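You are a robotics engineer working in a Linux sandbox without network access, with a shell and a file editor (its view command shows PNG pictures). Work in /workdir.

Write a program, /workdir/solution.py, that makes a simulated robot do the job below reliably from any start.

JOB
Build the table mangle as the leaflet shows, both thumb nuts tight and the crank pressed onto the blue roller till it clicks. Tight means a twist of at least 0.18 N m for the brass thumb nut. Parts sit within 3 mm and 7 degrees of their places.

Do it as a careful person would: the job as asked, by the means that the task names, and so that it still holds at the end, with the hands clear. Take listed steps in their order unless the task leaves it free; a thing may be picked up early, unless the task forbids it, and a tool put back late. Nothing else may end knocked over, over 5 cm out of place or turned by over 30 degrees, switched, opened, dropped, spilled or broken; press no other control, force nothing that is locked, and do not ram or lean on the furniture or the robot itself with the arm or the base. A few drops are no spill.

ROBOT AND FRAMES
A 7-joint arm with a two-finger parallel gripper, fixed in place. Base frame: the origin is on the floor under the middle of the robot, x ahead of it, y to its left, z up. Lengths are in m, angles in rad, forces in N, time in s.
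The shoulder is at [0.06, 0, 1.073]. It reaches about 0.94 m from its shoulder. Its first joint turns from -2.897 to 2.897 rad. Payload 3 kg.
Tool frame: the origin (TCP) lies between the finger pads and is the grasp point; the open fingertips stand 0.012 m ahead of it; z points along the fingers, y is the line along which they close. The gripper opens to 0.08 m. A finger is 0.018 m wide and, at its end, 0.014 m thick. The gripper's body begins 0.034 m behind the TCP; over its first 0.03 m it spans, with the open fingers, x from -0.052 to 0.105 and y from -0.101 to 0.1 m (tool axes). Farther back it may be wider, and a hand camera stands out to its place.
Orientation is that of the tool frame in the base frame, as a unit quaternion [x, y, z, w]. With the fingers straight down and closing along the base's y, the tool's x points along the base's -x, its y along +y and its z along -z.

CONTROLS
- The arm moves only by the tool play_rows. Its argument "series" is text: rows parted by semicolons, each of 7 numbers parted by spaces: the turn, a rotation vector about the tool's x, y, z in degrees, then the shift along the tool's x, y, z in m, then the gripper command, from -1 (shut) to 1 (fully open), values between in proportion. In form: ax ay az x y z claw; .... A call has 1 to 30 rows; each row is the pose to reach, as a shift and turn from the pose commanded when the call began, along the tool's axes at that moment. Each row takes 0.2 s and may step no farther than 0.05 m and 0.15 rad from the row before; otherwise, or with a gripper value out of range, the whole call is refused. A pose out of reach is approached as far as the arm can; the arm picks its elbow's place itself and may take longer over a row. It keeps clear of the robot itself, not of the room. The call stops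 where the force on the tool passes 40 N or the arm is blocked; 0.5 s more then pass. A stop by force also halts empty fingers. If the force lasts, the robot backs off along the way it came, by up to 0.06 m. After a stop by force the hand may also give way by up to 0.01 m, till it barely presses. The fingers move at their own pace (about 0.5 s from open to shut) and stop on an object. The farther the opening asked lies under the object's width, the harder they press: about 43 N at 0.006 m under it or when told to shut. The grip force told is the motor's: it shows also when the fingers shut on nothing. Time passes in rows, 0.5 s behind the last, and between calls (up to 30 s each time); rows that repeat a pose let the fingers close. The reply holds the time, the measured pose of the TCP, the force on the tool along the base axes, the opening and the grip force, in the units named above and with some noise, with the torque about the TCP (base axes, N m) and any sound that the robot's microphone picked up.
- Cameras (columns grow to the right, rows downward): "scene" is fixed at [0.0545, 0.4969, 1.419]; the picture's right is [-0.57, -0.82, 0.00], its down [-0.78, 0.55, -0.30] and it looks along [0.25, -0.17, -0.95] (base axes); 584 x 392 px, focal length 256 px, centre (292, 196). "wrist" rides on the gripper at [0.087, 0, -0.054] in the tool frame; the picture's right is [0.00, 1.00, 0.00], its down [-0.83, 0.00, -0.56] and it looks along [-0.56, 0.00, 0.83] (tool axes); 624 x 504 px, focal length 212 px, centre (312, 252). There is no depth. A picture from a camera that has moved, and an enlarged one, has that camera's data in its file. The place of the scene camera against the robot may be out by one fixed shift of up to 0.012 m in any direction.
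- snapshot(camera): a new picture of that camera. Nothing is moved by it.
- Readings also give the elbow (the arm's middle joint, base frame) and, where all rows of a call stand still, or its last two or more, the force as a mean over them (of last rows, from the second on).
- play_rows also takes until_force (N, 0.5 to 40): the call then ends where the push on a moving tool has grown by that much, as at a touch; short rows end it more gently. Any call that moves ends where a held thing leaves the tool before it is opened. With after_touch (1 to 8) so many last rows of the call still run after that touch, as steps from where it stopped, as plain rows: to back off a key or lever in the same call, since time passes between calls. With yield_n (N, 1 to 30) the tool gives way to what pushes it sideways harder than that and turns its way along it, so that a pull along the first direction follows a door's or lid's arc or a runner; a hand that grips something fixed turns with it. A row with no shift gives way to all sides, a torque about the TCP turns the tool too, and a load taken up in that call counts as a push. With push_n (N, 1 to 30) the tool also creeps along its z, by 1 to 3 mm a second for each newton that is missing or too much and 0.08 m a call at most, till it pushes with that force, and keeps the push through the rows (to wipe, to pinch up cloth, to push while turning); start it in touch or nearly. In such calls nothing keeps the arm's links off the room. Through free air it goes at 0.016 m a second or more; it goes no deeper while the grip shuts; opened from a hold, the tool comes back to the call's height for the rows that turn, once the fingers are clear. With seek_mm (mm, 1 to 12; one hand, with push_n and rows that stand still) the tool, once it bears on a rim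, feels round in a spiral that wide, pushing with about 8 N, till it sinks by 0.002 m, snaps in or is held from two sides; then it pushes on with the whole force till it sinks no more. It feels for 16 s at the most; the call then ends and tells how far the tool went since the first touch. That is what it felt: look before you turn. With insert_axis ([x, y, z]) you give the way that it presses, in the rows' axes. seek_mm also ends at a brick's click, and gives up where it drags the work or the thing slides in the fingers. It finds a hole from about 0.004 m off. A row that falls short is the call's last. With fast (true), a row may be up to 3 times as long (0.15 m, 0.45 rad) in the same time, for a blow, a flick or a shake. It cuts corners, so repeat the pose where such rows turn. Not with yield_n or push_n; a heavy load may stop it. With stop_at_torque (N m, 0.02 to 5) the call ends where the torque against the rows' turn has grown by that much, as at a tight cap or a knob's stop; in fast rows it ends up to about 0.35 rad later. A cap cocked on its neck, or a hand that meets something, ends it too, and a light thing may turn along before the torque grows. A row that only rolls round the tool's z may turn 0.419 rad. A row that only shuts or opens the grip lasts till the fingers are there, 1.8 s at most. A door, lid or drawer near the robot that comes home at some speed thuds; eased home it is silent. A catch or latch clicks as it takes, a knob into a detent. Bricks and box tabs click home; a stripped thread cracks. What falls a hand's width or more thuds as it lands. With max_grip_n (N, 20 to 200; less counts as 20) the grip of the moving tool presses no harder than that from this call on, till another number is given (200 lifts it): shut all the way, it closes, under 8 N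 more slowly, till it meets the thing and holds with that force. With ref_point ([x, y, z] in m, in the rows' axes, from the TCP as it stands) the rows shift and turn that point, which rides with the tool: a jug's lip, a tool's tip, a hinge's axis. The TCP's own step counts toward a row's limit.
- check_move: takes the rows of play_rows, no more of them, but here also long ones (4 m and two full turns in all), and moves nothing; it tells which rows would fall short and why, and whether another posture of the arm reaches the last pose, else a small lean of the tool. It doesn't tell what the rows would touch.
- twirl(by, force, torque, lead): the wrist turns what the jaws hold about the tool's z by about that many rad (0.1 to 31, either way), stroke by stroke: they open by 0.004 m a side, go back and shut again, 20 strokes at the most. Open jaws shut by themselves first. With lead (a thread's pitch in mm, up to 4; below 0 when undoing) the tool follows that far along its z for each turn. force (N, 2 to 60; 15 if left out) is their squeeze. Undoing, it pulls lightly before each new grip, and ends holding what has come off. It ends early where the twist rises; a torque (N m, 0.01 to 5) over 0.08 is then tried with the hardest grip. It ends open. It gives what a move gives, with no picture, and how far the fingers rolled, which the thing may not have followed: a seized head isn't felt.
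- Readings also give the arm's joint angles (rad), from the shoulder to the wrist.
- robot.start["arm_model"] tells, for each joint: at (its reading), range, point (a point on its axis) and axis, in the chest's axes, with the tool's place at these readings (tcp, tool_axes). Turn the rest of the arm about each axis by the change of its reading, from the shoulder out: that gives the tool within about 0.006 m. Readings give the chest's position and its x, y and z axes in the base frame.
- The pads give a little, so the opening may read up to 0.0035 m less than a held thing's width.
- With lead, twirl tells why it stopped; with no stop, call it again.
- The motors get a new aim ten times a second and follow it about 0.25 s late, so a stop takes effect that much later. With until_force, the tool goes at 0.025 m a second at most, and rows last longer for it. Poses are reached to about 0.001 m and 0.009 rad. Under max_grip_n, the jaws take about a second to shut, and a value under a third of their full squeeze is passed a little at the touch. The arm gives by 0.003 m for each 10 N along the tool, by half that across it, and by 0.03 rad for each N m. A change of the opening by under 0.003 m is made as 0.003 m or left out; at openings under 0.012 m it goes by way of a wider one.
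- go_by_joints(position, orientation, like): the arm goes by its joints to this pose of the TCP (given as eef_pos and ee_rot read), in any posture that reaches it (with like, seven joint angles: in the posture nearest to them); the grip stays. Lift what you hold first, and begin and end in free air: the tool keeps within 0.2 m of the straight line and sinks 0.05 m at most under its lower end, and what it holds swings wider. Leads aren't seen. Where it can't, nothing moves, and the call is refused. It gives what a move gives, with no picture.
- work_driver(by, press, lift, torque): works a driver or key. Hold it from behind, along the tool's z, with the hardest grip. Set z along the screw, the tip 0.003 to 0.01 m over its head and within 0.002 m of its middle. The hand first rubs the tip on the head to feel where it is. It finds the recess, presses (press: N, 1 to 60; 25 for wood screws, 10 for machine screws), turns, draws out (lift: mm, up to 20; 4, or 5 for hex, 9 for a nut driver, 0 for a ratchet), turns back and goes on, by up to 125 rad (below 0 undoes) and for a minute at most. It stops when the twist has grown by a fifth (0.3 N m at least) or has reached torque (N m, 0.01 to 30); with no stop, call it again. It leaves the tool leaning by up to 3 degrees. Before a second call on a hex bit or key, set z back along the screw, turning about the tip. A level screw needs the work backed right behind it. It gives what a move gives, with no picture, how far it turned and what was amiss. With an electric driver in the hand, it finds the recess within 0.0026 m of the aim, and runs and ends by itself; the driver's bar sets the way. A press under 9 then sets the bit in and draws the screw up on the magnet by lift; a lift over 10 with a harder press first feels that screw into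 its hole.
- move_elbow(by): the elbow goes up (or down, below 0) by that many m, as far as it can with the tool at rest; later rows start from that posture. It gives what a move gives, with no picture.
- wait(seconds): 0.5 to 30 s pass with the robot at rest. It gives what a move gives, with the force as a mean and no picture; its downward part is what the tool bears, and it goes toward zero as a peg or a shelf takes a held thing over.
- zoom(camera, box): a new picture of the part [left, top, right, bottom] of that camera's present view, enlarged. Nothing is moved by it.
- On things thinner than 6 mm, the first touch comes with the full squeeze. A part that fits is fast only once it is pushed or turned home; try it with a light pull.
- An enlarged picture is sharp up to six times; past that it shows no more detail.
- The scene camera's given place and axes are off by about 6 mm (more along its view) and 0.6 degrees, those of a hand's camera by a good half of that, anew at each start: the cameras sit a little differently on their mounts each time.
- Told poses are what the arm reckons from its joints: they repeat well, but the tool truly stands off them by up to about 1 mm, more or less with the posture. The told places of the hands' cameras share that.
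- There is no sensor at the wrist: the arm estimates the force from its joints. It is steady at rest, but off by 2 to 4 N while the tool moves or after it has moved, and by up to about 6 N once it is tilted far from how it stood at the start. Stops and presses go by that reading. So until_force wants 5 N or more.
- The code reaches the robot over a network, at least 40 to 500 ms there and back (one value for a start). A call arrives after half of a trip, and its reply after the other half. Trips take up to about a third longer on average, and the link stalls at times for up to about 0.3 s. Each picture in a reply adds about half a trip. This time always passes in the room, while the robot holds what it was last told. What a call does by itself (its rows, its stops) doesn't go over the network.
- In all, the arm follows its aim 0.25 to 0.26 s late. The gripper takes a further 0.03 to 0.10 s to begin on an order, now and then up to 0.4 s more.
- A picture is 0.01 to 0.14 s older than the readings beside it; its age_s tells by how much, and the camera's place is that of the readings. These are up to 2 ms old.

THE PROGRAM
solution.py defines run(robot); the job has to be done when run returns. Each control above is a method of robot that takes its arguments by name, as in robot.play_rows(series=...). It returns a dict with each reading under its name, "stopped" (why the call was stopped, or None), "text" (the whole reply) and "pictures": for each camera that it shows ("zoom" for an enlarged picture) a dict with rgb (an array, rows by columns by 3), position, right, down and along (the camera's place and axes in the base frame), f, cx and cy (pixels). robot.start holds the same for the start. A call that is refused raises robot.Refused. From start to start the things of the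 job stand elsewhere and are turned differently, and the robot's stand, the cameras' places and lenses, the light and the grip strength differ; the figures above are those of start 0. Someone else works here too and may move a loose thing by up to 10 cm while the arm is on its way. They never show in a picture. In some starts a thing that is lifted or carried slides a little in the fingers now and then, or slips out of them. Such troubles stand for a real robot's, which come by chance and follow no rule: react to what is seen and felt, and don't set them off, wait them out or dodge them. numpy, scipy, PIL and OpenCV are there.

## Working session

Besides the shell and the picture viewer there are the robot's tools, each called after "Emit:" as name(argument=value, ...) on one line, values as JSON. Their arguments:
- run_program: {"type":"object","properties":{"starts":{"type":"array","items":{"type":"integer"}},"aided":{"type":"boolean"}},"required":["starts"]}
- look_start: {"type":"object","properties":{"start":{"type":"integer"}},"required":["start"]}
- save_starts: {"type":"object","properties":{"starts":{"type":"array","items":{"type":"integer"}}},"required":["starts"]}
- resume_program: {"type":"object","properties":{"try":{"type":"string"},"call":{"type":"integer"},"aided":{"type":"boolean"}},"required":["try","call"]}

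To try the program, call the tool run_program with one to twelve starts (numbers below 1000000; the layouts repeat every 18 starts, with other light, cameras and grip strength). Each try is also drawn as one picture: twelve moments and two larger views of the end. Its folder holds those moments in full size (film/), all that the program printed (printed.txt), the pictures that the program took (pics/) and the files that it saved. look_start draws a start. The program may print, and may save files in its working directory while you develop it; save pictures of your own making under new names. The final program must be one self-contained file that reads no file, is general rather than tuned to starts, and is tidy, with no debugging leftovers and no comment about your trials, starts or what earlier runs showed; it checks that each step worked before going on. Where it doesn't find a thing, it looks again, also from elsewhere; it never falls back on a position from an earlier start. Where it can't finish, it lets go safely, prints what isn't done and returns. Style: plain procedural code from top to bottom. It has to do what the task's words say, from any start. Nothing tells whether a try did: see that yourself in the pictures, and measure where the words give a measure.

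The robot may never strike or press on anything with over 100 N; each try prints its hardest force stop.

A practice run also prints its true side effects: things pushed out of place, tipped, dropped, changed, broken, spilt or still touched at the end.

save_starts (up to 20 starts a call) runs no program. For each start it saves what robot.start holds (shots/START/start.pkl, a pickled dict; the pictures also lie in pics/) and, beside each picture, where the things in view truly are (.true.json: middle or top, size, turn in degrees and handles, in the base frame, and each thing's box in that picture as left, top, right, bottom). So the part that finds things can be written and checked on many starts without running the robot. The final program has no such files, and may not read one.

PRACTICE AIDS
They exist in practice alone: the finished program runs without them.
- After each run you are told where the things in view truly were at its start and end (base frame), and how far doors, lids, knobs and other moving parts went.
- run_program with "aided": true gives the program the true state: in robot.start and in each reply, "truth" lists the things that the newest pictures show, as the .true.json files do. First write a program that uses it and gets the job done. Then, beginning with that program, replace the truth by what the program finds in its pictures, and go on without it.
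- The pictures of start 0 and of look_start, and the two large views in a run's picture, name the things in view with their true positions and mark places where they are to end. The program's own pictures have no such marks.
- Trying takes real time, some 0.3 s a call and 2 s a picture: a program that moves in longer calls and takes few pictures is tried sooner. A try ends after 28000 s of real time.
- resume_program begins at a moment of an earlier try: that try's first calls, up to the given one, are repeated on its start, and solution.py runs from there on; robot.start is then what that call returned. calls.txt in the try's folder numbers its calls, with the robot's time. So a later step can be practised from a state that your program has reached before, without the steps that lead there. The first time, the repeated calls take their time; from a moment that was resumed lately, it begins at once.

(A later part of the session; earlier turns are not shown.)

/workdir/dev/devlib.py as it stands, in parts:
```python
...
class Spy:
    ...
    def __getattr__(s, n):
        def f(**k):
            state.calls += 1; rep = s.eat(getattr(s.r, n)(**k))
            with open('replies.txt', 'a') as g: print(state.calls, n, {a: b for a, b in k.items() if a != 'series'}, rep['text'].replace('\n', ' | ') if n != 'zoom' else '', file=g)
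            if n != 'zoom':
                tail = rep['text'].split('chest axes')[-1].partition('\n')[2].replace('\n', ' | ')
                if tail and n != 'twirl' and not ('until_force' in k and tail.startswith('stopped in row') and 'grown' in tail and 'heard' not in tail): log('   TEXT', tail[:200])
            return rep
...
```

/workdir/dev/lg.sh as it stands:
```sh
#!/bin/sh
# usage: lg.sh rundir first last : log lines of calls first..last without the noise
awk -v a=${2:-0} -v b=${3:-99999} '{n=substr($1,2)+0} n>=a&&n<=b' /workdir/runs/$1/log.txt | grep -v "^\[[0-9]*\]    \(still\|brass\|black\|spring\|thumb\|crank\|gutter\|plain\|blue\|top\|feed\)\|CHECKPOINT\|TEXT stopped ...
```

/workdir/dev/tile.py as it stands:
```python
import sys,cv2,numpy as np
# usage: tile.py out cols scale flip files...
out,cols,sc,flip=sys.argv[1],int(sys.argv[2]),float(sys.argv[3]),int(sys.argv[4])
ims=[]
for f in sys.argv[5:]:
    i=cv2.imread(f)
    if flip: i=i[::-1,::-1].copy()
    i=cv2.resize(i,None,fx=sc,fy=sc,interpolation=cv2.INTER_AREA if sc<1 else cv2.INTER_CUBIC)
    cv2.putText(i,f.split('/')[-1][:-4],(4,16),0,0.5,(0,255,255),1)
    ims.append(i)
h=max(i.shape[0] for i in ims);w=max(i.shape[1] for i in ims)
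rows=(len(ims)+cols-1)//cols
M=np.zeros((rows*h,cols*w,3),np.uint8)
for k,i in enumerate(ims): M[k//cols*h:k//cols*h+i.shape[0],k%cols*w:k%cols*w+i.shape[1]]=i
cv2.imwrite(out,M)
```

```bash
cd /workdir && for r in 72 83; do n=$(grep "===== 7" runs/036_start$r/log.txt | sed 's/^\[\([0-9]*\)\].*/\1/'); m=$(grep "===== 9" runs/036_start$r/log.txt | sed 's/^\[\([0-9]*\)\].*/\1/'); sh dev/lg.sh 036_start$r $n $m 150; echo; done
```

```text
[273] SITS black bearing 0.90 [-0.7 -0.5 -0.6] 3.5 truth [-1.  -0.6  0. ] T4 frame [-0.  -0.6  0.7]
[273] ===== 7 spring
[277] match spring 0.83 [-170.  -62.   11.] lean 0 truth spring T0 [ 0.3 -0.6 -1.6]
[277] grip spring [ 0  0 18] [0. 1. 0.] tilt -15 31.6
[279] hover fit 0.84 [ 0.2  0.2 -0.1  0.7 -0.5  0.8]
[281] feel 30.0 left 0.2 F [-0.3  0.1  1.2] None [ 0.1 -0.1  0.2  0.2 -0.1 -0. ]
[282] gripped w 17.3 of 17.6 F [-0.4 -0.2  1.3] [-0.  -0.2  0.2  0.1 -0.2 -0. ]
[283] in hand 0.78/0.86 w 17.3 [-2.7  0.1  1.5 -0.2 -0.3 -0.1] [-0.9  0.3 -0.3 -1.1 13.1  0.5]
[284] seat room 11.4
[287] in hand 0.67/0.86 w 17.3 [-0.   0.  -0.  -0.   0.1  0. ] [ -4.   -0.    2.2   0.7 -10.5  -0.1]
[287] seat room 8.8
[289] in hand 0.78/0.82 w 17.3 [-0.  0. -0.  0.  0. -0.] [-4.2 -0.2  1.1 -0.4 -8.3  0. ]
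[290] frame here 0.88 [ 0.4  0.1  0.2 -0.   0.1  0. ]
[293] feel 36.4 left 19.7 F [-0.4 -1.   1. ] STOP [-0.1  0.6 19.7  0.3 -0.1  0.2]
[296] feel 19.7 left 6.2 F [0.4 2.5 2.7] STOP [-0.3 -0.4  6.2 -0.1  0.1  0.2]
[297] feel 6.2 left 4.5 F [-1.7 -2.2  9.6] None [-0.6  0.8  4.5  0.1 -0.   0.2]
[300] feel 9.5 left 4.8 F [0.2 0.5 8.9] None [0.  1.8 4.8 0.2 0.1 0.1]
[300] feel 0.0 left 4.8 F [0.2 0.5 8.9] None [0.  1.8 4.8 0.2 0.1 0.1]
[303] feel 9.8 left 5.2 F [-0.7  0.2  1.6] STOP [-0.2  0.3  5.2  0.3  0.   0.1]
[304] feel 5.2 left 4.9 F [-0.7  0.4  2. ] STOP [-0.1 -0.2  4.9  0.1  0.1 -0.1]
[307] feel 9.9 left 5.1 F [4.2 3.4 6.7] None [-0.7  2.5  5.1  0.4  0.3 -0. ]
[307] feel 0.0 left 5.1 F [4.2 3.4 6.7] None [-0.7  2.5  5.1  0.4  0.3 -0. ]
[310] feel 10.1 left 4.7 F [-0.5  0.   1. ] STOP [-0.4  0.8  4.7  0.4  0.1 -0.1]
[311] feel 4.7 left 4.7 F [-2.7 -4.4  9.2] None [-0.4  0.8  4.7  0.4 -0.1 -0.1]
[314] feel 9.7 left 4.7 F [-0.8  0.   8.7] None [-0.8  0.9  4.7  0.4 -0.1 -0.1]
[314] feel 0.0 left 4.7 F [-0.8  0.   8.7] None [-0.8  0.9  4.7  0.4 -0.1 -0.1]
[317] feel 9.7 left 5.5 F [-1.2  1.   1.2] STOP [-0.6  0.2  5.5 -0.  -0.1 -0.1]
[318] feel 5.5 left 5.3 F [-0.8  0.6  0.9] STOP [-0.6  0.2  5.3  0.4  0.  -0.1]
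[319] TROUBLE the spring did not go in
[322] whole frame 0.81 [ 0.  -0.9 -0.  -0.  -0.   0. ]
[322] seat room 8.8
[324] in hand 0.61/0.75 w 16.2 [-0.  0. -0.  0.  0. -0.] [-4.   0.1 -2.5 -0.  -9.8 -0.1]
[325] frame here 0.87 [ 0.   0.2  0.1 -0.   0.  -0. ]
[329] feel 36.4 left 4.4 F [-1.7 -2.6 10.6] None [ 0.5  0.8  4.4  0.2 -0.2 -0.1]
[329] feel 0.0 left 4.4 F [-1.7 -2.6 10.6] None [ 0.5  0.8  4.4  0.2 -0.2 -0.1]
[332] feel 9.4 left 4.6 F [-1.3 -0.8  9.3] None [-0.3  1.7  4.6  0.2 -0.1 -0.1]
[332] feel 0.0 left 4.6 F [-1.3 -0.8  9.3] None [-0.3  1.7  4.6  0.2 -0.1 -0.1]
[335] feel 9.6 left 4.8 F [ 0.4 -0.1  0.9] STOP [-0.5  0.2  4.8  0.3 -0.1 -0.1]
[336] feel 4.8 left 4.9 F [-0.1 -0.8  0.4] STOP [-0.6  0.3  4.9  0.   0.  -0.1]
[339] feel 9.9 left 4.5 F [1.9 2.6 8.1] None [-0.6  2.8  4.5  0.3  0.  -0.1]
[339] feel 0.0 left 4.5 F [1.9 2.6 8.1] None [-0.6  2.8  4.5  0.3  0.  -0.1]
[342] feel 9.5 left 4.6 F [-1.1  0.1  0.7] STOP [-0.6  0.9  4.6  0.2  0.1 -0.1]
[343] feel 4.6 left 4.5 F [-1.7  0.4  8.8] None [-0.6  1.   4.5  0.5  0.  -0.2]
[346] feel 9.5 left 4.4 F [-1.7 -0.9  9. ] None [-0.6  0.8  4.4  0.5  0.  -0.2]
[346] feel 0.0 left 4.4 F [-1.7 -0.9  9. ] None [-0.6  0.8  4.4  0.5  0.  -0.2]
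[349] feel 9.4 left 5.0 F [-1.1  0.3  1.7] STOP [-0.8  0.1  5.   0.5 -0.1 -0.2]
[350] feel 5.0 left 4.9 F [-4.  -4.4  9.8] None [-0.8  0.1  4.9  0.2  0.2 -0.3]
[351] TROUBLE the spring did not go in
[352] put down spring [ -80.72 -153.53   21.18] tilt -4 lean 1
[354] feel 20.0 left 0.1 F [-1.   0.3  0.1] None [-0.2  0.3  0.1  0.  -0.  -0.2]
[358] whole frame 0.82 [-0.4 -0.3  0.2  0.  -0.  -0. ]
[362] match spring 0.69 [ -78. -142.    9.] lean 80 truth spring T90 [-0.9 -1.2  1.1]
[362] grip spring [ 0  0 18] [0. 1. 0.] tilt -15 31.6
[364] hover fit 0.81 [ 0.1  0.3  0.   0.5 -0.8  1. ]
[366] feel 30.0 left -0.2 F [-0.4  0.1  3. ] None [-0.   0.9 -0.2 -0.3  0.1  0.1]
[367] gripped w 15.6 of 17.6 F [0.  0.3 3. ] [ 0.7  0.6 -0.  -0.1  0.3  0. ]
[368] in hand 0.89/0.93 w 15.6 [-0.1 -0.3  0.2  0.3  0.6  1.1] [-4.2  0.2  1.1 -0.1  0.5 -0.4]
[369] put down spring [ -77.31 -152.59   19.78] tilt 56 lean 9
[372] feel 20.0 left 2.0 F [-1.5  2.4  2.3] STOP [-0.4  0.4  2.  -0.2 -0.1  0.2]
[373] feel 2.0 left 2.0 F [-1.9  2.3  2.6] STOP [-0.4  0.2  2.  -0.2 -0.2  0.2]
[380] match spring 0.80 [ -78. -153.   12.] lean 0 None
[380] grip spring [ 0  0 18] [0. 1. 0.] tilt 15 31.6
[382] hover fit 0.91 [ 0.8 -0.   0.  -0.3 -1.8  0.5]
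[384] feel 30.0 left -0.5 F [-0.7  1.3  0.6] None [ 0.2  0.1 -0.5 -0.1  0.1 -0. ]
[385] gripped w 16.5 of 17.6 F [-0.7  1.3  0.7] [ 0.3 -0.1 -0.4 -0.1  0.  -0. ]
[386] in hand 0.88/0.90 w 16.5 [-0.6  0.1  0.1  0.1  0.1  0.3] [ 1.4 -0.1 -2.   0.7 -1.3  0.2]
[387] seat room 9.1
[390] in hand 0.88/0.92 w 16.5 [ 0.  -0.   0.1  0.  -0.2  0. ] [-2.1 -0.   2.3 -0.2  3.9 -0. ]
[391] frame here 0.85 [-0.   0.3  0.4 -0.  -0.   0. ]
[395] feel 36.0 left -0.0 F [-0.2  1.4  1.2] None [-0.3  0.2 -0.  -0.   0.2 -0. ]
[399] PEG 0.92 0.86 [0.21 0.11] bearing [ 0.6 -0.7 -0. ] coil [-99.2  -2.5 130.9]
[403] SITS spring 0.53 [ 0.1 -0.6 -0. ] 0.8 truth [ 0.3 -2.5 -0. ] T175 frame [0.2 0.4 0.5]
[403] ===== 8 spring
[407] match spring 0.85 [-375. -203.   12.] lean 0 truth spring T0 [-0.4 -0.2  0. ]
[407] grip spring [ 0  0 18] [1. 0. 0.] tilt 15 31.6
[409] hover fit 0.86 [-0.2  0.2 -0.   0.9 -0.1  0.9]
[411] feel 30.0 left 0.3 F [-0.4  1.1 -1.6] None [-0.2  0.   0.3 -0.1  0.1  0. ]
[412] gripped w 16.7 of 17.6 F [-0.1  0.9 -1.3] [-0.1  0.2  0.4 -0.   0.2  0. ]
[413] in hand 0.84/0.89 w 16.7 [-0.3  0.1  0.   0.1 -0.2  0.3] [-3.1  0.2  2.1 -0.3 -1.5 -0. ]
[414] seat room 10.1
[416] in hand 0.81/0.88 w 16.7 [-0.1  0.1 -0.1  0.1  0.   0. ] [-3.6 -0.   2.3  0.4 -1.9  0.2]
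[417] frame here 0.90 [-0.  -0.5  0.5  0.  -0.  -0. ]
[421] feel 36.1 left 0.9 F [0.6 0.8 2.2] None [-0.3  0.3  0.9  0.1 -0.1  0.1]
[425] PEG 0.90 0.93 [-0.38 -1.1 ] bearing [-0.5 -1.1 -0.1] coil [ 99.1  -4.1 130.8]
[428] elbow 0.021 [ 0.97  0.68 -0.36  1.48  0.26  1.03  1.6 ] [ 0.7  0.5 -0.2 -0.   0.  -0. ]
[430] SITS spring 0.53 [-0.1 -0.4 -0. ] 1.9 truth [-1.7 -2.7 -1. ] T5 frame [-0.4 -0.1  0.9]
[430] ===== 9 top bar

[353] SITS black bearing 0.95 [-0.6 -0.5 -0.6] 4.3 truth [-1.7 -0.8 -0. ] T4 frame [-0.3  0.2 -0.1]
[353] ===== 7 spring
[357] match spring 0.89 [-170.  -61.   11.] lean 0 truth spring T0 [-0.6 -0.3 -1.4]
[357] grip spring [ 0  0 18] [1. 0. 0.] tilt -15 31.6
[360] hover fit 0.89 [-0.5  0.1  0.   1.   0.8 -1.9]
[362] feel 30.0 left -0.3 F [-1.3 -0.9  2.8] None [ 0.9  0.8 -0.3 -0.1  0.1 -0. ]
[363] gripped w 17.6 of 17.6 F [-1.3 -0.7  2.7] [-0.1 -1.  -0.2  0.1 -0.  -0. ]
[364] in hand 0.86/0.88 w 17.6 [-3.   0.   1.3 -0.1 -0.1  0.2] [ -2.9  -0.    1.6  -0.1 -12.2  -0.1]
[365] seat room 10.3
[368] in hand 0.73/0.89 w 17.6 [ 0.   0.1  0.1  0.1 -0.  -0. ] [-5.  -0.   3.4  0.6 -7.  -0.1]
[368] seat room 10.4
[370] in hand 0.87/0.87 w 17.6 [ 0.  0.  0.  0. -0. -0.] [-2.5  0.2  0.7 -0.1 -7.5  0.1]
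[371] frame here 0.87 [-0.1 -0.1  0.   0.  -0.   0. ]
[374] feel 36.4 left 20.8 F [0.2 0.3 1.5] STOP [-0.2  0.7 20.8  0.1 -0.  -0. ]
[376] feel 20.8 left 20.6 F [-1.4  1.4  3.2] STOP [ 0.8  0.  20.6  0.1 -0.  -0. ]
[380] feel 25.6 left 20.7 F [-1.3  0.3  0.6] STOP [ 1.   0.2 20.7  0.1 -0.  -0. ]
[381] feel 20.7 left 20.7 F [-1.   1.   1.8] STOP [ 0.7 -0.1 20.7  0.1 -0.  -0. ]
[385] feel 25.7 left 20.7 F [-2.   0.2  1.3] STOP [ 0.8 -0.  20.7  0.1 -0.  -0. ]
[386] feel 20.7 left 20.7 F [-1.5 -0.3  1.6] STOP [ 0.8  0.2 20.7  0.1 -0.  -0. ]
[390] feel 25.7 left 20.6 F [-1.   0.3  2.4] STOP [ 1.3  0.  20.6  0.1 -0.  -0. ]
[391] feel 20.6 left 21.0 F [-1.4 -0.3  1.6] STOP [ 0.7 -0.2 21.   0.1 -0.  -0. ]
[395] feel 26.0 left 20.9 F [-0.6  0.9  1.4] STOP [ 0.9  0.  20.9  0.1 -0.  -0. ]
[397] feel 20.9 left 20.8 F [-1.1 -0.2  1.4] STOP [ 0.8  0.1 20.8  0.1 -0.  -0. ]
[401] feel 25.8 left 20.4 F [-1.6  0.2  2.8] STOP [ 1.  -0.1 20.4  0.1 -0.  -0. ]
[403] feel 20.4 left 20.3 F [-1.4  0.1  0.8] STOP [ 0.9  0.3 20.3  0.1 -0.  -0. ]
[407] feel 25.3 left 20.2 F [-1.7  0.4  2.1] STOP [ 1.4  0.4 20.2  0.1 -0.  -0. ]
[409] feel 20.2 left 20.3 F [-1.3 -0.5  1.6] STOP [ 0.5 -0.1 20.3  0.2  0.  -0. ]
[410] TROUBLE the spring did not go in
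[413] whole frame 0.77 [-0.1  0.1 -0.  -0.   0.  -0. ]
[413] seat room 10.4
[415] in hand 0.79/0.87 w 17.3 [-0.1  0.  -0.1  0.   0.1 -0. ] [-2.8  0.3  0.9 -0.9 -7.4 -0. ]
[416] frame here 0.88 [-0.  -0.   0.1 -0.  -0.  -0. ]
[419] feel 36.5 left 20.2 F [-1.1  0.3  1.1] STOP [ 0.7  0.7 20.2 -0.2 -0.  -0.1]
[421] feel 20.2 left 20.2 F [-1.4 -0.3  0.9] STOP [ 0.6  0.5 20.2  0.  -0.1 -0.1]
[425] feel 25.2 left 20.2 F [-1.3  0.   0.7] STOP [ 0.8  0.3 20.2  0.  -0.1 -0.1]
[427] feel 20.2 left 20.2 F [-1.2 -0.8  1.3] STOP [ 0.5  0.3 20.2  0.2 -0.1 -0.2]
[431] feel 25.2 left 20.1 F [-1.7  0.3  3.2] STOP [ 0.9  0.  20.1  0.3 -0.2 -0.2]
[433] feel 20.1 left 19.8 F [-1.7  0.7  1.7] STOP [ 0.6  0.4 19.8  0.3 -0.2 -0.2]
[437] feel 24.8 left 20.5 F [-1.8 -0.5  1.5] STOP [ 0.6 -0.6 20.5  0.2 -0.1 -0.2]
[439] feel 20.5 left 20.3 F [-1.2 -0.6  1.6] STOP [ 0.6  0.1 20.3  0.6  0.1 -0. ]
[443] feel 25.3 left 19.9 F [-1.9  0.7  3. ] STOP [ 0.9  0.4 19.9  0.1 -0.3 -0.1]
[445] feel 19.9 left 19.8 F [-2.   0.3  5.4] STOP [ 0.9  0.6 19.8  0.3 -0.1  0.1]
[449] feel 24.8 left 20.2 F [-1.5  0.1  2.8] STOP [ 1.3 -0.5 20.2  0.2 -0.1  0.1]
[451] feel 20.2 left 19.9 F [-0.7 -0.2  0.7] STOP [ 1.   0.4 19.9  0.4 -0.3 -0.1]
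[455] feel 24.9 left 19.6 F [-2.   1.5  2.1] STOP [ 0.8 -0.1 19.6  0.1  0.1 -0. ]
[457] feel 19.6 left 19.5 F [-0.7  1.   2.2] STOP [ 1.1  0.6 19.5  0.1  0.1 -0. ]
[458] TROUBLE the spring did not go in
[459] put down spring [ -23.73 -153.93   21.11] tilt -8 lean 1
[461] feel 20.0 left -0.4 F [-1.3 -0.1  0.4] None [ 2.  -0.3 -0.4  0.1 -0.2 -0. ]
[465] whole frame 0.80 [-0.1  0.1 -0.1 -0.1 -0.  -0.1]
[469] match spring 0.69 [ -25. -158.   11.] lean 0 truth spring T0 [-0.5  0.7 -0.9]
[469] grip spring [ 0  0 18] [0. 1. 0.] tilt 15 31.6
[472] hover fit 0.92 [-0.7  0.3  0.   0.6  1.  -1.6]
[474] feel 30.0 left 0.6 F [-1.  0.  2.] None [ 0.   1.   0.6  0.2 -0.4 -0.4]
[475] gripped w 17.6 of 17.6 F [0.2 1.9 1. ] [ 0.6 -0.6  0.4  0.1  0.1 -0.3]
[476] in hand 0.91/0.93 w 17.6 [-0.2 -0.  -0.1 -0.1 -0.1 -0.3] [ 1.6  0.2  0.1 -0.8  5.5 -0.2]
[477] seat room 9.5
[481] in hand 0.85/0.93 w 17.3 [ 0.  -0.   0.  -0.  -0.1 -0. ] [-0.   0.   0.3 -0.1 -4.2 -0.1]
[482] frame here 0.86 [-0.2  0.8  0.  -0.  -0.  -0. ]
[486] feel 36.4 left 9.5 F [-2.   0.6 -1. ] STOP [ 0.1 -0.5  9.5  0.1  0.1 -0.5]
[487] feel 9.5 left 0.8 F [-1.4  0.7  0.3] None [ 0.3  1.1  0.8  0.1  0.1 -0.5]
[491] PEG 0.93 0.94 [0.74 1.04] bearing [ 0.4  1.1 -0. ] coil [-98.9   4.  130.8]
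[495] feel 30.0 left 0.6 F [ 0.1 -0.1  0.8] None [ 0.7  1.4  0.6  0.2 -0.1 -0.4]
[496] gripped w 16.6 of 17.6 F [-1.7  0.5  2.1] [ 0.5 -1.6  0.6 -0.3 -0.  -0.4]
[500] CENTRE spring 0.7 [ 0.7  0.   0.9  0.2 -0.1 -0.4]
[504] PEG 0.90 0.88 [ 0.37 -0.81] bearing [ 0.5 -0.9 -0.1] coil [-99.2  -3.5 130.8]
[508] SITS spring 0.50 [ 0.1 -0.7 -0. ] 2.3 truth [ 1.7 -3.1 -1. ] T5 frame [0.1 0.5 0.1]
[508] ===== 8 spring
[512] match spring 0.76 [-332. -298.   -1.] lean 88 truth spring T90 [-0.8 -0.3 -0.8]
[512] grip spring [ 0  0 18] [0. 1. 0.] tilt 46 31.6
[514] hover fit 0.87 [ 0.3  0.2 -0.  -1.  -1.   0.4]
[516]    TEXT stops so far: 1, the hardest at 40 N | stopped in row 8: the force on the tool passed its limit at 40 N (the readings are from after the
[516] feel 30.0 left 0.4 F [-3.8  2.5  0.4] STOP [-0.5 -0.3  0.4 -0.2 -0.2 -0.1]
[517]    TEXT stops so far: 1, the hardest at 40 N
[518]    TEXT stops so far: 1, the hardest at 40 N
[518] gripped w 15.7 of 17.6 F [-4.1  1.6  0. ] [ 0.2  0.3  1.4  0.   0.2 -0.1]
[519] in hand 0.86/0.89 w 15.7 [-0.2 -0.2  0.1 -0.2  0.3  0.2] [ 0.3 -0.2 -0.2  0.3 -1.3 -0.2]
[520]    TEXT stops so far: 1, the hardest at 40 N
[520] put down spring [ -42.47 -242.23   20.42] tilt -34 lean 9
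[521]    TEXT stops so far: 1, the hardest at 40 N
[522]    TEXT stops so far: 1, the hardest at 40 N
[523]    TEXT stops so far: 1, the hardest at 40 N
[523] feel 20.0 left 0.7 F [-1.9  0.5  3. ] None [-0.8 -0.2  0.7 -0.3 -0.2 -0. ]
[524]    TEXT stops so far: 1, the hardest at 40 N
[525]    TEXT stops so far: 1, the hardest at 40 N
[526]    TEXT stops so far: 1, the hardest at 40 N
[528]    TEXT stops so far: 1, the hardest at 40 N
[529] match spring 0.78 [ -48. -242.   12.] lean 0 truth spring T0 [-0.6  0.4 -0.5]
[529] grip spring [ 0  0 18] [0. 1. 0.] tilt 15 31.6
[530]    TEXT stops so far: 1, the hardest at 40 N
[531]    TEXT stops so far: 1, the hardest at 40 N
[532] hover fit 0.91 [-0.8 -0.3 -0.  -0.1  1.8 -0.6]
[533]    TEXT stops so far: 1, the hardest at 40 N
[534]    TEXT stops so far: 1, the hardest at 40 N
[534] feel 30.0 left 0.1 F [-1.3 -0.5 -0.3] None [-0.7 -0.5  0.1 -0.2  0.1  0. ]
[535]    TEXT stops so far: 1, the hardest at 40 N
[535] gripped w 17.6 of 17.6 F [-1.4 -0.6 -0.2] [-0.   0.8  0.4  0.2  0.1  0. ]
[536] in hand 0.90/0.92 w 17.6 [ 1.2 -0.2 -0.9  0.2 -0.  -0.4] [ 2.3 -0.2 -1.8  0.1 -0.9 -0. ]
[537]    TEXT stops so far: 1, the hardest at 40 N
[537] seat room 9.1
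[537] DETOUR [ 0.39  0.45 -1.05  2.75  1.62  0.54  0.83] [ -47.22 -241.52   55.76] [ 99.87   0.84 162.23] 7.813112181071091
[538]    TEXT stops so far: 1, the hardest at 40 N
[539]    TEXT stops so far: 1, the hardest at 40 N
[540] in hand 0.91/0.95 w 17.6 [ 0. -0. -0. -0. -0. -0.] [ 0.8  0.1 -0.8 -0.3 -1.4  0. ]
[541] frame here 0.87 [ 0.1  0.2  0.6 -0.  -0.   0. ]
[542]    TEXT stops so far: 1, the hardest at 40 N
[543]    TEXT stops so far: 1, the hardest at 40 N
[544]    TEXT stops so far: 1, the hardest at 40 N
[545]    TEXT stops so far: 1, the hardest at 40 N
[545] feel 35.9 left 0.8 F [0.  0.1 6.5] None [-0.2  0.3  0.8 -0.2 -0.1 -0.2]
[546]    TEXT stops so far: 1, the hardest at 40 N
[547]    TEXT stops so far: 1, the hardest at 40 N
[548]    TEXT stops so far: 1, the hardest at 40 N
[548] elbow 0.034 [-0.68  0.58 -0.44  1.75  0.17  1.12 -0.38] [ 0.6 -0.1  0.3  0.   0.3 -0.1]
[549]    TEXT stops so far: 1, the hardest at 40 N
[550] PEG 0.93 0.94 [-0.58 -0.91] bearing [-0.5 -0.7 -0.1] coil [ 99.   -3.5 130.8]
[551]    TEXT stops so far: 1, the hardest at 40 N
[552]    TEXT stops so far: 1, the hardest at 40 N
[553]    TEXT stops so far: 1, the hardest at 40 N
[554]    TEXT stops so far: 1, the hardest at 40 N
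[554] feel 30.0 left 0.4 F [-0.4  1.1  0.8] None [-0.4 -0.2  0.4 -0.2 -0.4 -0.1]
[555]    TEXT stops so far: 1, the hardest at 40 N
[555] gripped w 16.6 of 17.6 F [-0.3  1.1  0.8] [ 0.1  0.4  0.8 -0.2  0.4 -0.1]
[556]    TEXT stops so far: 1, the hardest at 40 N
[557]    TEXT stops so far: 1, the hardest at 40 N
[558]    TEXT stops so far: 1, the hardest at 40 N
[559]    TEXT stops so far: 1, the hardest at 40 N
[559] CENTRE spring -0.6 [ 0.1 -0.2  0.8 -0.2 -0.4 -0.1]
[560]    TEXT stops so far: 1, the hardest at 40 N
[561]    TEXT stops so far: 1, the hardest at 40 N
[562]    TEXT stops so far: 1, the hardest at 40 N
[563] PEG 0.94 0.72 [-1.01 -0.91] bearing [-0.5 -0.3 -0. ] coil [ 98.5  -1.3 131. ]
[564]    TEXT stops so far: 1, the hardest at 40 N
[565]    TEXT stops so far: 1, the hardest at 40 N
[566]    TEXT stops so far: 1, the hardest at 40 N
[567]    TEXT stops so far: 1, the hardest at 40 N
[567] feel 30.0 left -0.0 F [-1.2 -0.1  1.4] None [-0.8  0.2 -0.  -0.3 -0.4  0.2]
[568]    TEXT stops so far: 1, the hardest at 40 N
[568] gripped w 16.6 of 17.6 F [-0.7  0.6  1.7] [ 0.7  0.4  0.2 -0.   0.5  0.2]
[569]    TEXT stops so far: 1, the hardest at 40 N
[570]    TEXT stops so far: 1, the hardest at 40 N
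[571]    TEXT stops so far: 1, the hardest at 40 N
[572]    TEXT stops so far: 1, the hardest at 40 N
[572] CENTRE spring -1.0 [-0.   0.5  1.  -0.2 -0.2  0.2]
[573]    TEXT stops so far: 1, the hardest at 40 N
[574]    TEXT stops so far: 1, the hardest at 40 N
[575]    TEXT stops so far: 1, the hardest at 40 N
[576] PEG 0.91 0.92 [-0.63 -0.81] bearing [-0.5 -0.8 -0.1] coil [ 98.9  -3.4 130.8]
[577]    TEXT stops so far: 1, the hardest at 40 N
[578]    TEXT stops so far: 1, the hardest at 40 N
[579]    TEXT stops so far: 1, the hardest at 40 N
[579] feel 30.0 left 0.3 F [-1.2 -0.5  1.5] None [ 0.1  0.4  0.3 -0.1 -0.1  0.2]
[580]    TEXT stops so far: 1, the hardest at 40 N
[580] gripped w 16.6 of 17.6 F [0.  0.7 3.2] [ 0.5 -0.1  0.3 -0.1  0.1  0.2]
[581]    TEXT stops so far: 1, the hardest at 40 N
[582]    TEXT stops so far: 1, the hardest at 40 N
[583]    TEXT stops so far: 1, the hardest at 40 N
[584]    TEXT stops so far: 1, the hardest at 40 N
[584] CENTRE spring -0.6 [-0.6  0.   1.1 -0.1  0.1  0.2]
[585]    TEXT stops so far: 1, the hardest at 40 N
[586]    TEXT stops so far: 1, the hardest at 40 N
[587]    TEXT stops so far: 1, the hardest at 40 N
[589]    TEXT stops so far: 1, the hardest at 40 N
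[590] SITS spring 0.55 [-0.  -0.4 -0. ] 0.5 truth [-1.7 -2.2 -1. ] T5 frame [-0.   0.2 -0.1]
[590] ===== 9 top bar
```

```bash
cd /workdir && sed -i 's/ and not (.until_force. in k/ and not tail.startswith("stops so far") \&\& XX/; ' /dev/null; python - <<'E'
s=open('/workdir/dev/devlib.py').read()
s=s.replace("""                if tail and n != 'twirl'""","""                tail = ' | '.join(t for t in tail.split(' | ') if not t.startswith('stops so far'))
                if tail and n != 'twirl'""")
open('/workdir/dev/devlib.py','w').write(s)
s=open('/workdir/dev/lg.sh').read()
s=s.replace('CHECKPOINT\\|','CHECKPOINT\\|TEXT stops so far: [0-9]*, the hardest at [0-9]* N$\\|')
open('/workdir/dev/lg.sh','w').write(s)
E
for r in runs/034_start58 runs/035_start84 runs/036*; do echo $r; grep "SITS" $r/log.txt | tail -14 | grep "spring\|black" | cut -c1-130; done; n=$(grep "===== 5" runs/036_start77/log.txt | sed 's/^\[\([0-9]*\)\].*/\1/'); m=$(grep "===== 7" runs/036_start77/log.txt | sed 's/^\[\([0-9]*\)\].*/\1/'); sh dev/lg.sh 036_start77 $n $m 150 | grep -v "feel\|SITS blue\|spot \["
```

```text
runs/034_start58
[678] SITS black bearing 0.91 [ 0.6 -0.8 -1.1] 4.8 truth [ 1.  -0.7 -0. ] T5 frame [ 0.2 -1.1  0.3]
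[682] SITS black bearing 0.95 [-0.5 -0.5 -1.4] 4.7 truth [-0.3  0.3  0. ] T5 frame [-0.4 -0.8  1.1]
[687] SITS spring 0.60 [ 0.3 -1.4 -0. ] 3.9 truth [ 1.  -2.1 -0. ] T5 frame [ 0.3 -0.7  0. ]
[691] SITS spring 0.60 [-1.3 -1.6 -0. ] 1.2 truth [-1.  -1.8  0. ] T5 frame [-0.7 -0.5 -0.3]
runs/035_start84
[625] SITS black bearing 0.95 [ 0.7 -0.7 -0.5] 4.8 truth [ 1.  -0.4 -0. ] T5 frame [0.  0.5 0.6]
[629] SITS black bearing 0.95 [-0.5  0.5 -1.1] 3.8 truth [-0.3  0.1 -0. ] T4 frame [ 0.3 -0.3  1.1]
[634] SITS spring 0.68 [ 1.1 -1.4 -0. ] 2.3 truth [ 1.7 -2.5 -0. ] T5 frame [-0.3 -0.4  0.2]
[638] SITS spring 0.57 [-1.   0.4  0. ] 0.9 truth [-1.   2.2 -0. ] T4 frame [ 0.3 -0.4  0.2]
runs/036_start72
[656] SITS black bearing 0.93 [ 0.6 -0.8 -0.4] 4.7 truth [ 0.3  0.3 -0. ] T5 frame [-0.2  0.1 -0.2]
[660] SITS black bearing 0.96 [-0.4 -0.6 -1. ] 4.8 truth [-1.  -0.6  0. ] T5 frame [-0.2 -0.1  1.1]
[665] SITS spring 0.53 [ 1.1 -1.7 -0. ] 1.1 truth [ 0.3 -2.5 -0. ] T175 frame [-0.5 -0.1  0.6]
[670] SITS spring 0.50 [-2.1 -1.4 -0. ] 1.2 truth [-1.7 -2.7  0. ] T5 frame [ 0.1 -0.3  0.4]
runs/036_start77
[999] SITS black bearing 0.93 [-0.3 -0.6 -0.7] 4.7 truth [-0.5 -1.   0. ] T5 frame [-0.4 -1.4  0.7]
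[1003] SITS black bearing 0.93 [-0.4 -0.5 -0.7] 4.4 truth [-1. -0. -0.] T5 frame [-0.1 -0.6  0.3]
[1007] SITS spring 0.56 [ 1.3 -0.7 -0. ] 3.2 truth [ 0.3 -3.2  0. ] T5 frame [-0.2 -1.6  0.6]
[1012] SITS spring 0.42 [-1.8 -0.7 -0. ] 1.4 truth [-1.  -1.4 -0. ] T175 frame [-0.1 -0.3 -0. ]
[1016] SITS spring 0.38 [-1.1 -0.6  0. ] 0.2 truth [-1.  -1.4 -0. ] T175 frame [-0.4 -0.6  0.6]
runs/036_start82
[695] SITS black bearing 0.92 [ 0.6 -0.5 -0.8] 4.5 truth [0.8 0.4 0. ] T5 frame [-0.1 -0.1  1.2]
[699] SITS black bearing 0.90 [-0.6 -0.5 -1.2] 4.3 truth [-0.4 -0.7 -0. ] T5 frame [ 0.2 -1.   0.7]
[705] SITS spring 0.52 [ 1.  -1.1 -0. ] 2.1 truth [ 0.9 -2.4  0. ] T5 frame [ 0.  -0.3  0.5]
[709] SITS spring 0.58 [ 0.2 -0.9 -0.2] 10.2 truth [-1.1 -2.9 -0. ] T5 frame [-0.  -1.   0.4]
runs/036_start83
[803] SITS black bearing 0.95 [ 0.6 -0.6 -0.8] 4.3 truth [1.  0.5 0. ] T5 frame [-0.2  0.3 -0.1]
[807] SITS black bearing 0.95 [-0.3 -0.5 -1. ] 4.9 truth [-0.3 -0.8 -0. ] T5 frame [-0.3 -0.5  0.7]
[812] SITS spring 0.78 [ 1.2 -1.4 -0. ] 2.2 truth [ 1.7 -1.7 -1. ] T5 frame [-0.2  0.2  0.1]
[816] SITS spring 0.67 [-0.3 -0.8 -0.1] 6.3 truth [-1.  -2.9 -1. ] T5 frame [-0.4 -0.5  0.1]
[242] ===== 5 black bearing
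[250] match black bearing 0.97 [-314. -293.    9.] lean 21 truth black bearing T21 [ 0.2 -0.3 -0. ]
[250] grip black bearing [ 0.  0. 28.] [1. 0. 0.] tilt 0 23
[252] hover fit 0.97 [-0.2 -0.7  0.2 -0.3  0.2  0.3]
[255] gripped w 8.2 of 9.0 F [ 0.5 -2.8  7.3] [ 0.6  0.8  1.5  0.1 -0.3  0.1]
[256] in hand 0.23/0.83 w 8.2 [ 0.1 -0.6  0.3  0.  -0.1 -0. ] [-1.3 -1.3 -0.7  3.1  5.7 -4.6]
[257] put down black bearing [-112.67 -241.51   28.64] tilt 10 lean 2
[265] match black bearing 0.96 [-110. -240.   12.] lean 0 truth black bearing T0 [-0.2 -0.9  0.3]
[265] grip black bearing [ 0.  0. 28.] [1. 0. 0.] tilt -10 23
[267] hover fit 0.98 [-0.6 -0.1  0.1  0.3  0.4  0.4]
[270]    TEXT stops so far: 1, the hardest at 40 N | stopped in row 1: the force on the tool passed its limit at 40 N (the readings are from after the
[270] gripped w 11.8 of 9.0 F [ 1.4 -0.9  1. ] [ 0.9  1.3  0.6  0.6 -0.2 -0.1]
[271] TROUBLE the jaws did not close on the part as they should
[280] match black bearing 0.96 [-109. -239.   12.] lean 0 truth black bearing T0 [-0.2  0.   0.2]
[280] grip black bearing [ 0.  0. 28.] [1. 0. 0.] tilt 10 23
[282] hover fit 0.97 [-0.1  0.2 -0.   0.1  0.1 -0.3]
[285] gripped w 7.9 of 9.0 F [ 1.8 -0.5 -0.4] [ 0.  -0.1  0.6 -0.5 -0.  -0.1]
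[286] in hand 0.91/0.91 w 7.9 [-0.2  0.1 -0.1 -0.2 -0.1  0.2] [-0.3  0.2 -0.3 -0.5 -1.1 -0.1]
[287] seat room 3.6
[290] in hand 0.92/0.91 w 7.9 [ 0. -0.  0. -0. -0. -0.] [ 0.1  0.  -0.2 -0.1 -0.6 -0.3]
[291] frame here 0.84 [-0.1  0.2  0.4  0.   0.  -0. ]
[302] SITS black bearing 0.91 [ 0.7 -0.7 -1. ] 4.3 truth [ 1. -1.  0.] T4 frame [-0.   0.4  0.6]
[302] ===== 6 black bearing
[310] match black bearing 0.94 [-217. -296.    7.] lean 29 truth black bearing T27 [ 1.  -0.1  0.4]
[310] grip black bearing [0 0 7] [1. 0. 0.] tilt -0 37
[312] hover fit 0.97 [-1.4 -0.8  0.  -1.   1.7  0.1]
[315] gripped w 23.2 of 23.0 F [-0.5 -4.1  1.6] [-1.3 -1.6 -0.1 -0.5 -0.1 -0.3]
[316] in hand 0.67/0.96 w 23.2 [ 0.5 -0.2  0.  -0.6 -0.7  1.9] [ 0.4  0.8  0.7 -5.6  0.6  1.2]
[317] put down black bearing [-110.46 -240.22   18.72] tilt 0 lean 6
[319]    TEXT stops so far: 1, the hardest at 40 N | stopped in row 19: the held thing left the tool; the commanded pose is now the measured one
[319] TROUBLE the black bearing has slipped out of the fingers
[322] elbow 0.012 [ 1.3   0.63 -0.47  1.49  0.3   1.09  0.25] [ 0.3  0.8 -0.4 -0.2 -0.1  0. ]
[330] frame in survey 0.84 [-0.1  0.1 -0.5 -0.  -0.   0.1]
[330] survey, large done; missing ['black bearing']
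[334] match black bearing 0.94 [-123. -245.   12.] lean 0 truth black bearing T0 [ 0.5 -0.3  0.5]
[334] survey done; missing []
[338] match black bearing 0.94 [-123. -245.   12.] lean 0 truth black bearing T0 [ 0.7 -0.3  0.2]
[338] grip black bearing [ 0.  0. 28.] [1. 0. 0.] tilt 10 23
[340] hover fit 0.00 [-0.2 -0.3 -0.   0.  -0.   0. ]
[340] TROUBLE the black bearing is no longer where it was
[350] frame in survey 0.87 [ 0.2  0.2  0.1  0.  -0.  -0. ]
[350] survey, large done; missing ['black bearing']
[354] match black bearing 0.94 [ -97. -174.   12.] lean 0 truth black bearing T0 [ 0.7 -0.7 -0.4]
[354] survey done; missing []
[358] match black bearing 0.98 [ -97. -174.   12.] lean 0 truth black bearing T0 [ 0.5 -0.7  0. ]
[358] grip black bearing [ 0.  0. 28.] [1. 0. 0.] tilt 10 23
[360] hover fit 0.98 [-0.2 -0.2  0.2  0.1  0.3  0.1]
[363] gripped w 8.2 of 9.0 F [ 0.5 -1.5  3.8] [ 0.2  0.1  0.5  0.1  0.  -0.1]
[364] in hand 0.25/0.37 w 8.2 [ 0.1  0.   0.  -0.  -0.   0.1] [ 9.1  0.2 -7.3 -1.2 -6.1  1. ]
[364] in hand 0.25/0.53 w 8.2 [ 0.1  0.   0.  -0.  -0.   0.1] [22.3  0.3 -7.6  0.2 47.8  0.3]
[365] seat room -1.0
[365] TROUBLE the hand has no room to put the black bearing in as it holds it
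[367] whole frame 0.82 [0.  0.  0.1 0.  0.  0. ]
[367] seat room -1.0
[367] TROUBLE the hand has no room to put the black bearing in as it holds it
[367] put down black bearing [   7.96 -149.18   26.99] tilt -36 lean 2
[369]    TEXT stops so far: 1, the hardest at 40 N | stopped in row 5: the force on the tool changed by as much as was asked; the commanded pose now l
[370]    TEXT stops so far: 1, the hardest at 40 N | stopped in row 1: the force on the tool changed by as much as was asked; the commanded pose now l
[374] whole frame 0.79 [-0.  -0.1 -0.  -0.  -0.   0.1]
[382] match black bearing 0.91 [ -16. -143.   12.] lean 0 truth black bearing T0 [ 0.4 -0.4  0. ]
[382] grip black bearing [ 0.  0. 28.] [1. 0. 0.] tilt 10 23
[384] hover fit 0.98 [ 0.1 -0.1  0.2 -0.2 -0.   0.1]
[387] gripped w 8.2 of 9.0 F [ 0.9 -1.2  1.9] [ 0.2  0.4  0.2  0.   0.2 -0.1]
[388] in hand 0.44/0.83 w 8.2 [-0.3 -0.2 -0.3  0.5  0.1 -1.7] [-1.5 -1.  -0.4  2.8 -2.2 -5.3]
[389] seat room 1.8
[392] in hand 0.51/0.89 w 7.8 [-0.  -0.2 -0.  -0.1  0.  -0.2] [ 0.  -0.   1.9  1.5  2.  -4.5]
[392] seat room 0.2
[392] TROUBLE the hand has no room to put the black bearing in as it holds it
[394] whole frame 0.82 [-0.1  0.2  0.2  0.   0.   0. ]
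[394] seat room 0.2
[394] TROUBLE the hand has no room to put the black bearing in as it holds it
[394] put down black bearing [ -21.03 -150.31   29.98] tilt 10 lean 2
[400] whole frame 0.86 [-0.   0.3  0.3  0.1 -0.   0.1]
[408] match black bearing 0.97 [ -20. -150.   12.] lean 0 truth black bearing T0 [-0.  -0.4  0.4]
[408] grip black bearing [ 0.  0. 28.] [1. 0. 0.] tilt 10 23
[410] hover fit 0.97 [ 0.   0.2  0.2  0.1  0.1 -0.2]
[413] gripped w 7.9 of 9.0 F [-0.1 -1.9  2.4] [ 0.5  0.3 -0.3  0.   0.  -0.1]
[414] in hand 0.88/0.89 w 7.9 [-0.   0.1  0.4 -0.1 -0.2  0. ] [-0.5  0.1  0.9 -0.2  0.4  0.1]
[415] seat room 3.5
[418] in hand 0.89/0.90 w 7.9 [-0. -0. -0. -0.  0. -0.] [-0.4 -0.   0.4  0.   0.3 -0.1]
[419] frame here 0.92 [-0.1 -0.3  0.4 -0.  -0.1 -0. ]
[430] SITS black bearing 0.95 [-0.6 -0.7 -0.5] 3.9 truth [-0.3 -0.7 -0. ] T4 frame [0.2 0.1 0.4]
[430] ===== 7 springsed: couldn't edit /dev/null: not a regular file
```

```bash
cd /workdir && grep -H "PEG\|CENTRE spring" runs/03[3456]*/log.txt | sed 's/runs.//; s/.log.txt//' | cut -c1-140; python dev/tile.py dev/t.png 4 0.75 0 runs/036_start77/s{267,360,364,388}.jpg runs/036_start77/s{1007,1012}.jpg runs/036_start82/s{705,709}.jpg
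```

```text
034_start58:[337] PEG 0.94 0.76 [ 1.08 -1.11 -0.  ] bearing [ 0.7 -0.8 -1.2] axis [ 0.7 -3.8] coil [-97.9  -3.3 129.7]
034_start58:[350] CENTRE spring [ 1.08 -1.11 -0.  ] [ 0.1 -0.5  0.1  0.   0.   0. ]
034_start58:[358] PEG 0.94 0.85 [ 0.06 -1.19 -0.  ] bearing [ 0.7 -1.1 -0.6] axis [-0.4 -4.7] coil [-99.3  -4.  130.2]
034_start58:[371] CENTRE spring [ 0.06 -1.19 -0.  ] [ 0.6 -0.1 -0.1  0.   0.   0. ]
034_start58:[379] PEG 0.89 0.86 [ 0.29 -0.23  0.  ] bearing [ 0.6 -1.3 -0.9] axis [-0.2 -5.3] coil [-99.2  -3.4 130. ]
034_start58:[409] PEG 0.93 0.87 [-1.12 -1.14 -0.  ] bearing [-0.5 -1.1 -0.6] axis [ 0.8 -4.8] coil [ 98.6  -4.  130.3]
034_start58:[422] CENTRE spring [-1.12 -1.14 -0.  ] [ 0.9 -0.6  0.1  0.   0.   0. ]
034_start58:[430] PEG 0.93 0.94 [-0.21 -1.19 -0.  ] bearing [-0.7 -1.2 -0.8] axis [-0.3 -4.5] coil [ 99.  -4. 130.]
034_start58:[441] CENTRE spring [-0.21 -1.19 -0.  ] [-0.4 -0.1  0.2  0.   0.   0. ]
034_start58:[449] PEG 0.94 0.90 [-0.5  -1.02 -0.  ] bearing [-0.5 -1.1 -0.9] axis [ 0.5 -4.8] coil [ 99.1  -3.8 129.9]
034_start58:[460] CENTRE spring [-0.5  -1.02 -0.  ] [-0.2 -0.   0.4  0.   0.   0. ]
035_start84:[335] PEG 0.86 0.81 [-0.09 -0.87] bearing [ 0.5 -0.9  0. ] coil [-99.6  -1.8 131. ]
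035_start84:[362] PEG 0.93 0.90 [ 0.22 -0.98] bearing [-0.2  0.7 -0.1] coil [100.    1.5 131. ]
036_start72:[399] PEG 0.92 0.86 [0.21 0.11] bearing [ 0.6 -0.7 -0. ] coil [-99.2  -2.5 130.9]
036_start72:[425] PEG 0.90 0.93 [-0.38 -1.1 ] bearing [-0.5 -1.1 -0.1] coil [ 99.1  -4.1 130.8]
036_start77:[482] PEG 0.93 0.80 [-0.98  1.06] bearing [ 0.5  0.2 -0. ] coil [-100.5    1.2  131. ]
036_start77:[489] CENTRE spring -1.0 [ 0.  -0.1  0.9 -0.1  0.4  0.2]
036_start77:[493] PEG 0.92 0.94 [0.47 0.74] bearing [ 0.6  1.  -0.1] coil [-98.9   3.5 130.8]
036_start77:[764] PEG 0.93 0.90 [0.45 0.15] bearing [ 0.2 -0.9 -0.1] coil [100.7  -2.6 130.9]
036_start82:[384] PEG 0.90 0.71 [1.21 0.98] bearing [ 0.4 -0.1 -0. ] coil [-98.4   0.9 131. ]
036_start82:[392] CENTRE spring 1.2 [-0.1 -0.2  1.1  0.1 -0.1  0. ]
036_start82:[396] PEG 0.90 0.94 [ 0.31 -0.67] bearing [ 0.6 -1.  -0.1] coil [-99.1  -3.5 130.8]
036_start82:[428] PEG 0.86 0.91 [-1.06  0.96] bearing [-0.5  1.1 -0. ] coil [ 98.5   3.9 130.8]
036_start82:[437] CENTRE spring -1.1 [-0.1  0.4  1.6 -0.2  0.2  0.2]
036_start82:[441] PEG 0.92 0.94 [-1.06 -0.64] bearing [-0.4 -1.  -0. ] coil [ 98.6  -3.4 130.8]
036_start82:[449] CENTRE spring -1.1 [-0.8  0.2  0.9  0.1  0.3 -0. ]
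036_start82:[453] PEG 0.87 0.94 [-0.55 -0.8 ] bearing [-0.6 -0.7 -0.1] coil [ 98.9  -3.4 130.8]
036_start82:[461] CENTRE spring -0.6 [-1.3  0.2  0.6  0.4  0.6  0.3]
036_start83:[491] PEG 0.93 0.94 [0.74 1.04] bearing [ 0.4  1.1 -0. ] coil [-98.9   4.  130.8]
036_start83:[500] CENTRE spring 0.7 [ 0.7  0.   0.9  0.2 -0.1 -0.4]
036_start83:[504] PEG 0.90 0.88 [ 0.37 -0.81] bearing [ 0.5 -0.9 -0.1] coil [-99.2  -3.5 130.8]
036_start83:[550] PEG 0.93 0.94 [-0.58 -0.91] bearing [-0.5 -0.7 -0.1] coil [ 99.   -3.5 130.8]
036_start83:[559] CENTRE spring -0.6 [ 0.1 -0.2  0.8 -0.2 -0.4 -0.1]
036_start83:[563] PEG 0.94 0.72 [-1.01 -0.91] bearing [-0.5 -0.3 -0. ] coil [ 98.5  -1.3 131. ]
036_start83:[572] CENTRE spring -1.0 [-0.   0.5  1.  -0.2 -0.2  0.2]
036_start83:[576] PEG 0.91 0.92 [-0.63 -0.81] bearing [-0.5 -0.8 -0.1] coil [ 98.9  -3.4 130.8]
036_start83:[584] CENTRE spring -0.6 [-0.6  0.   1.1 -0.1  0.1  0.2]
```

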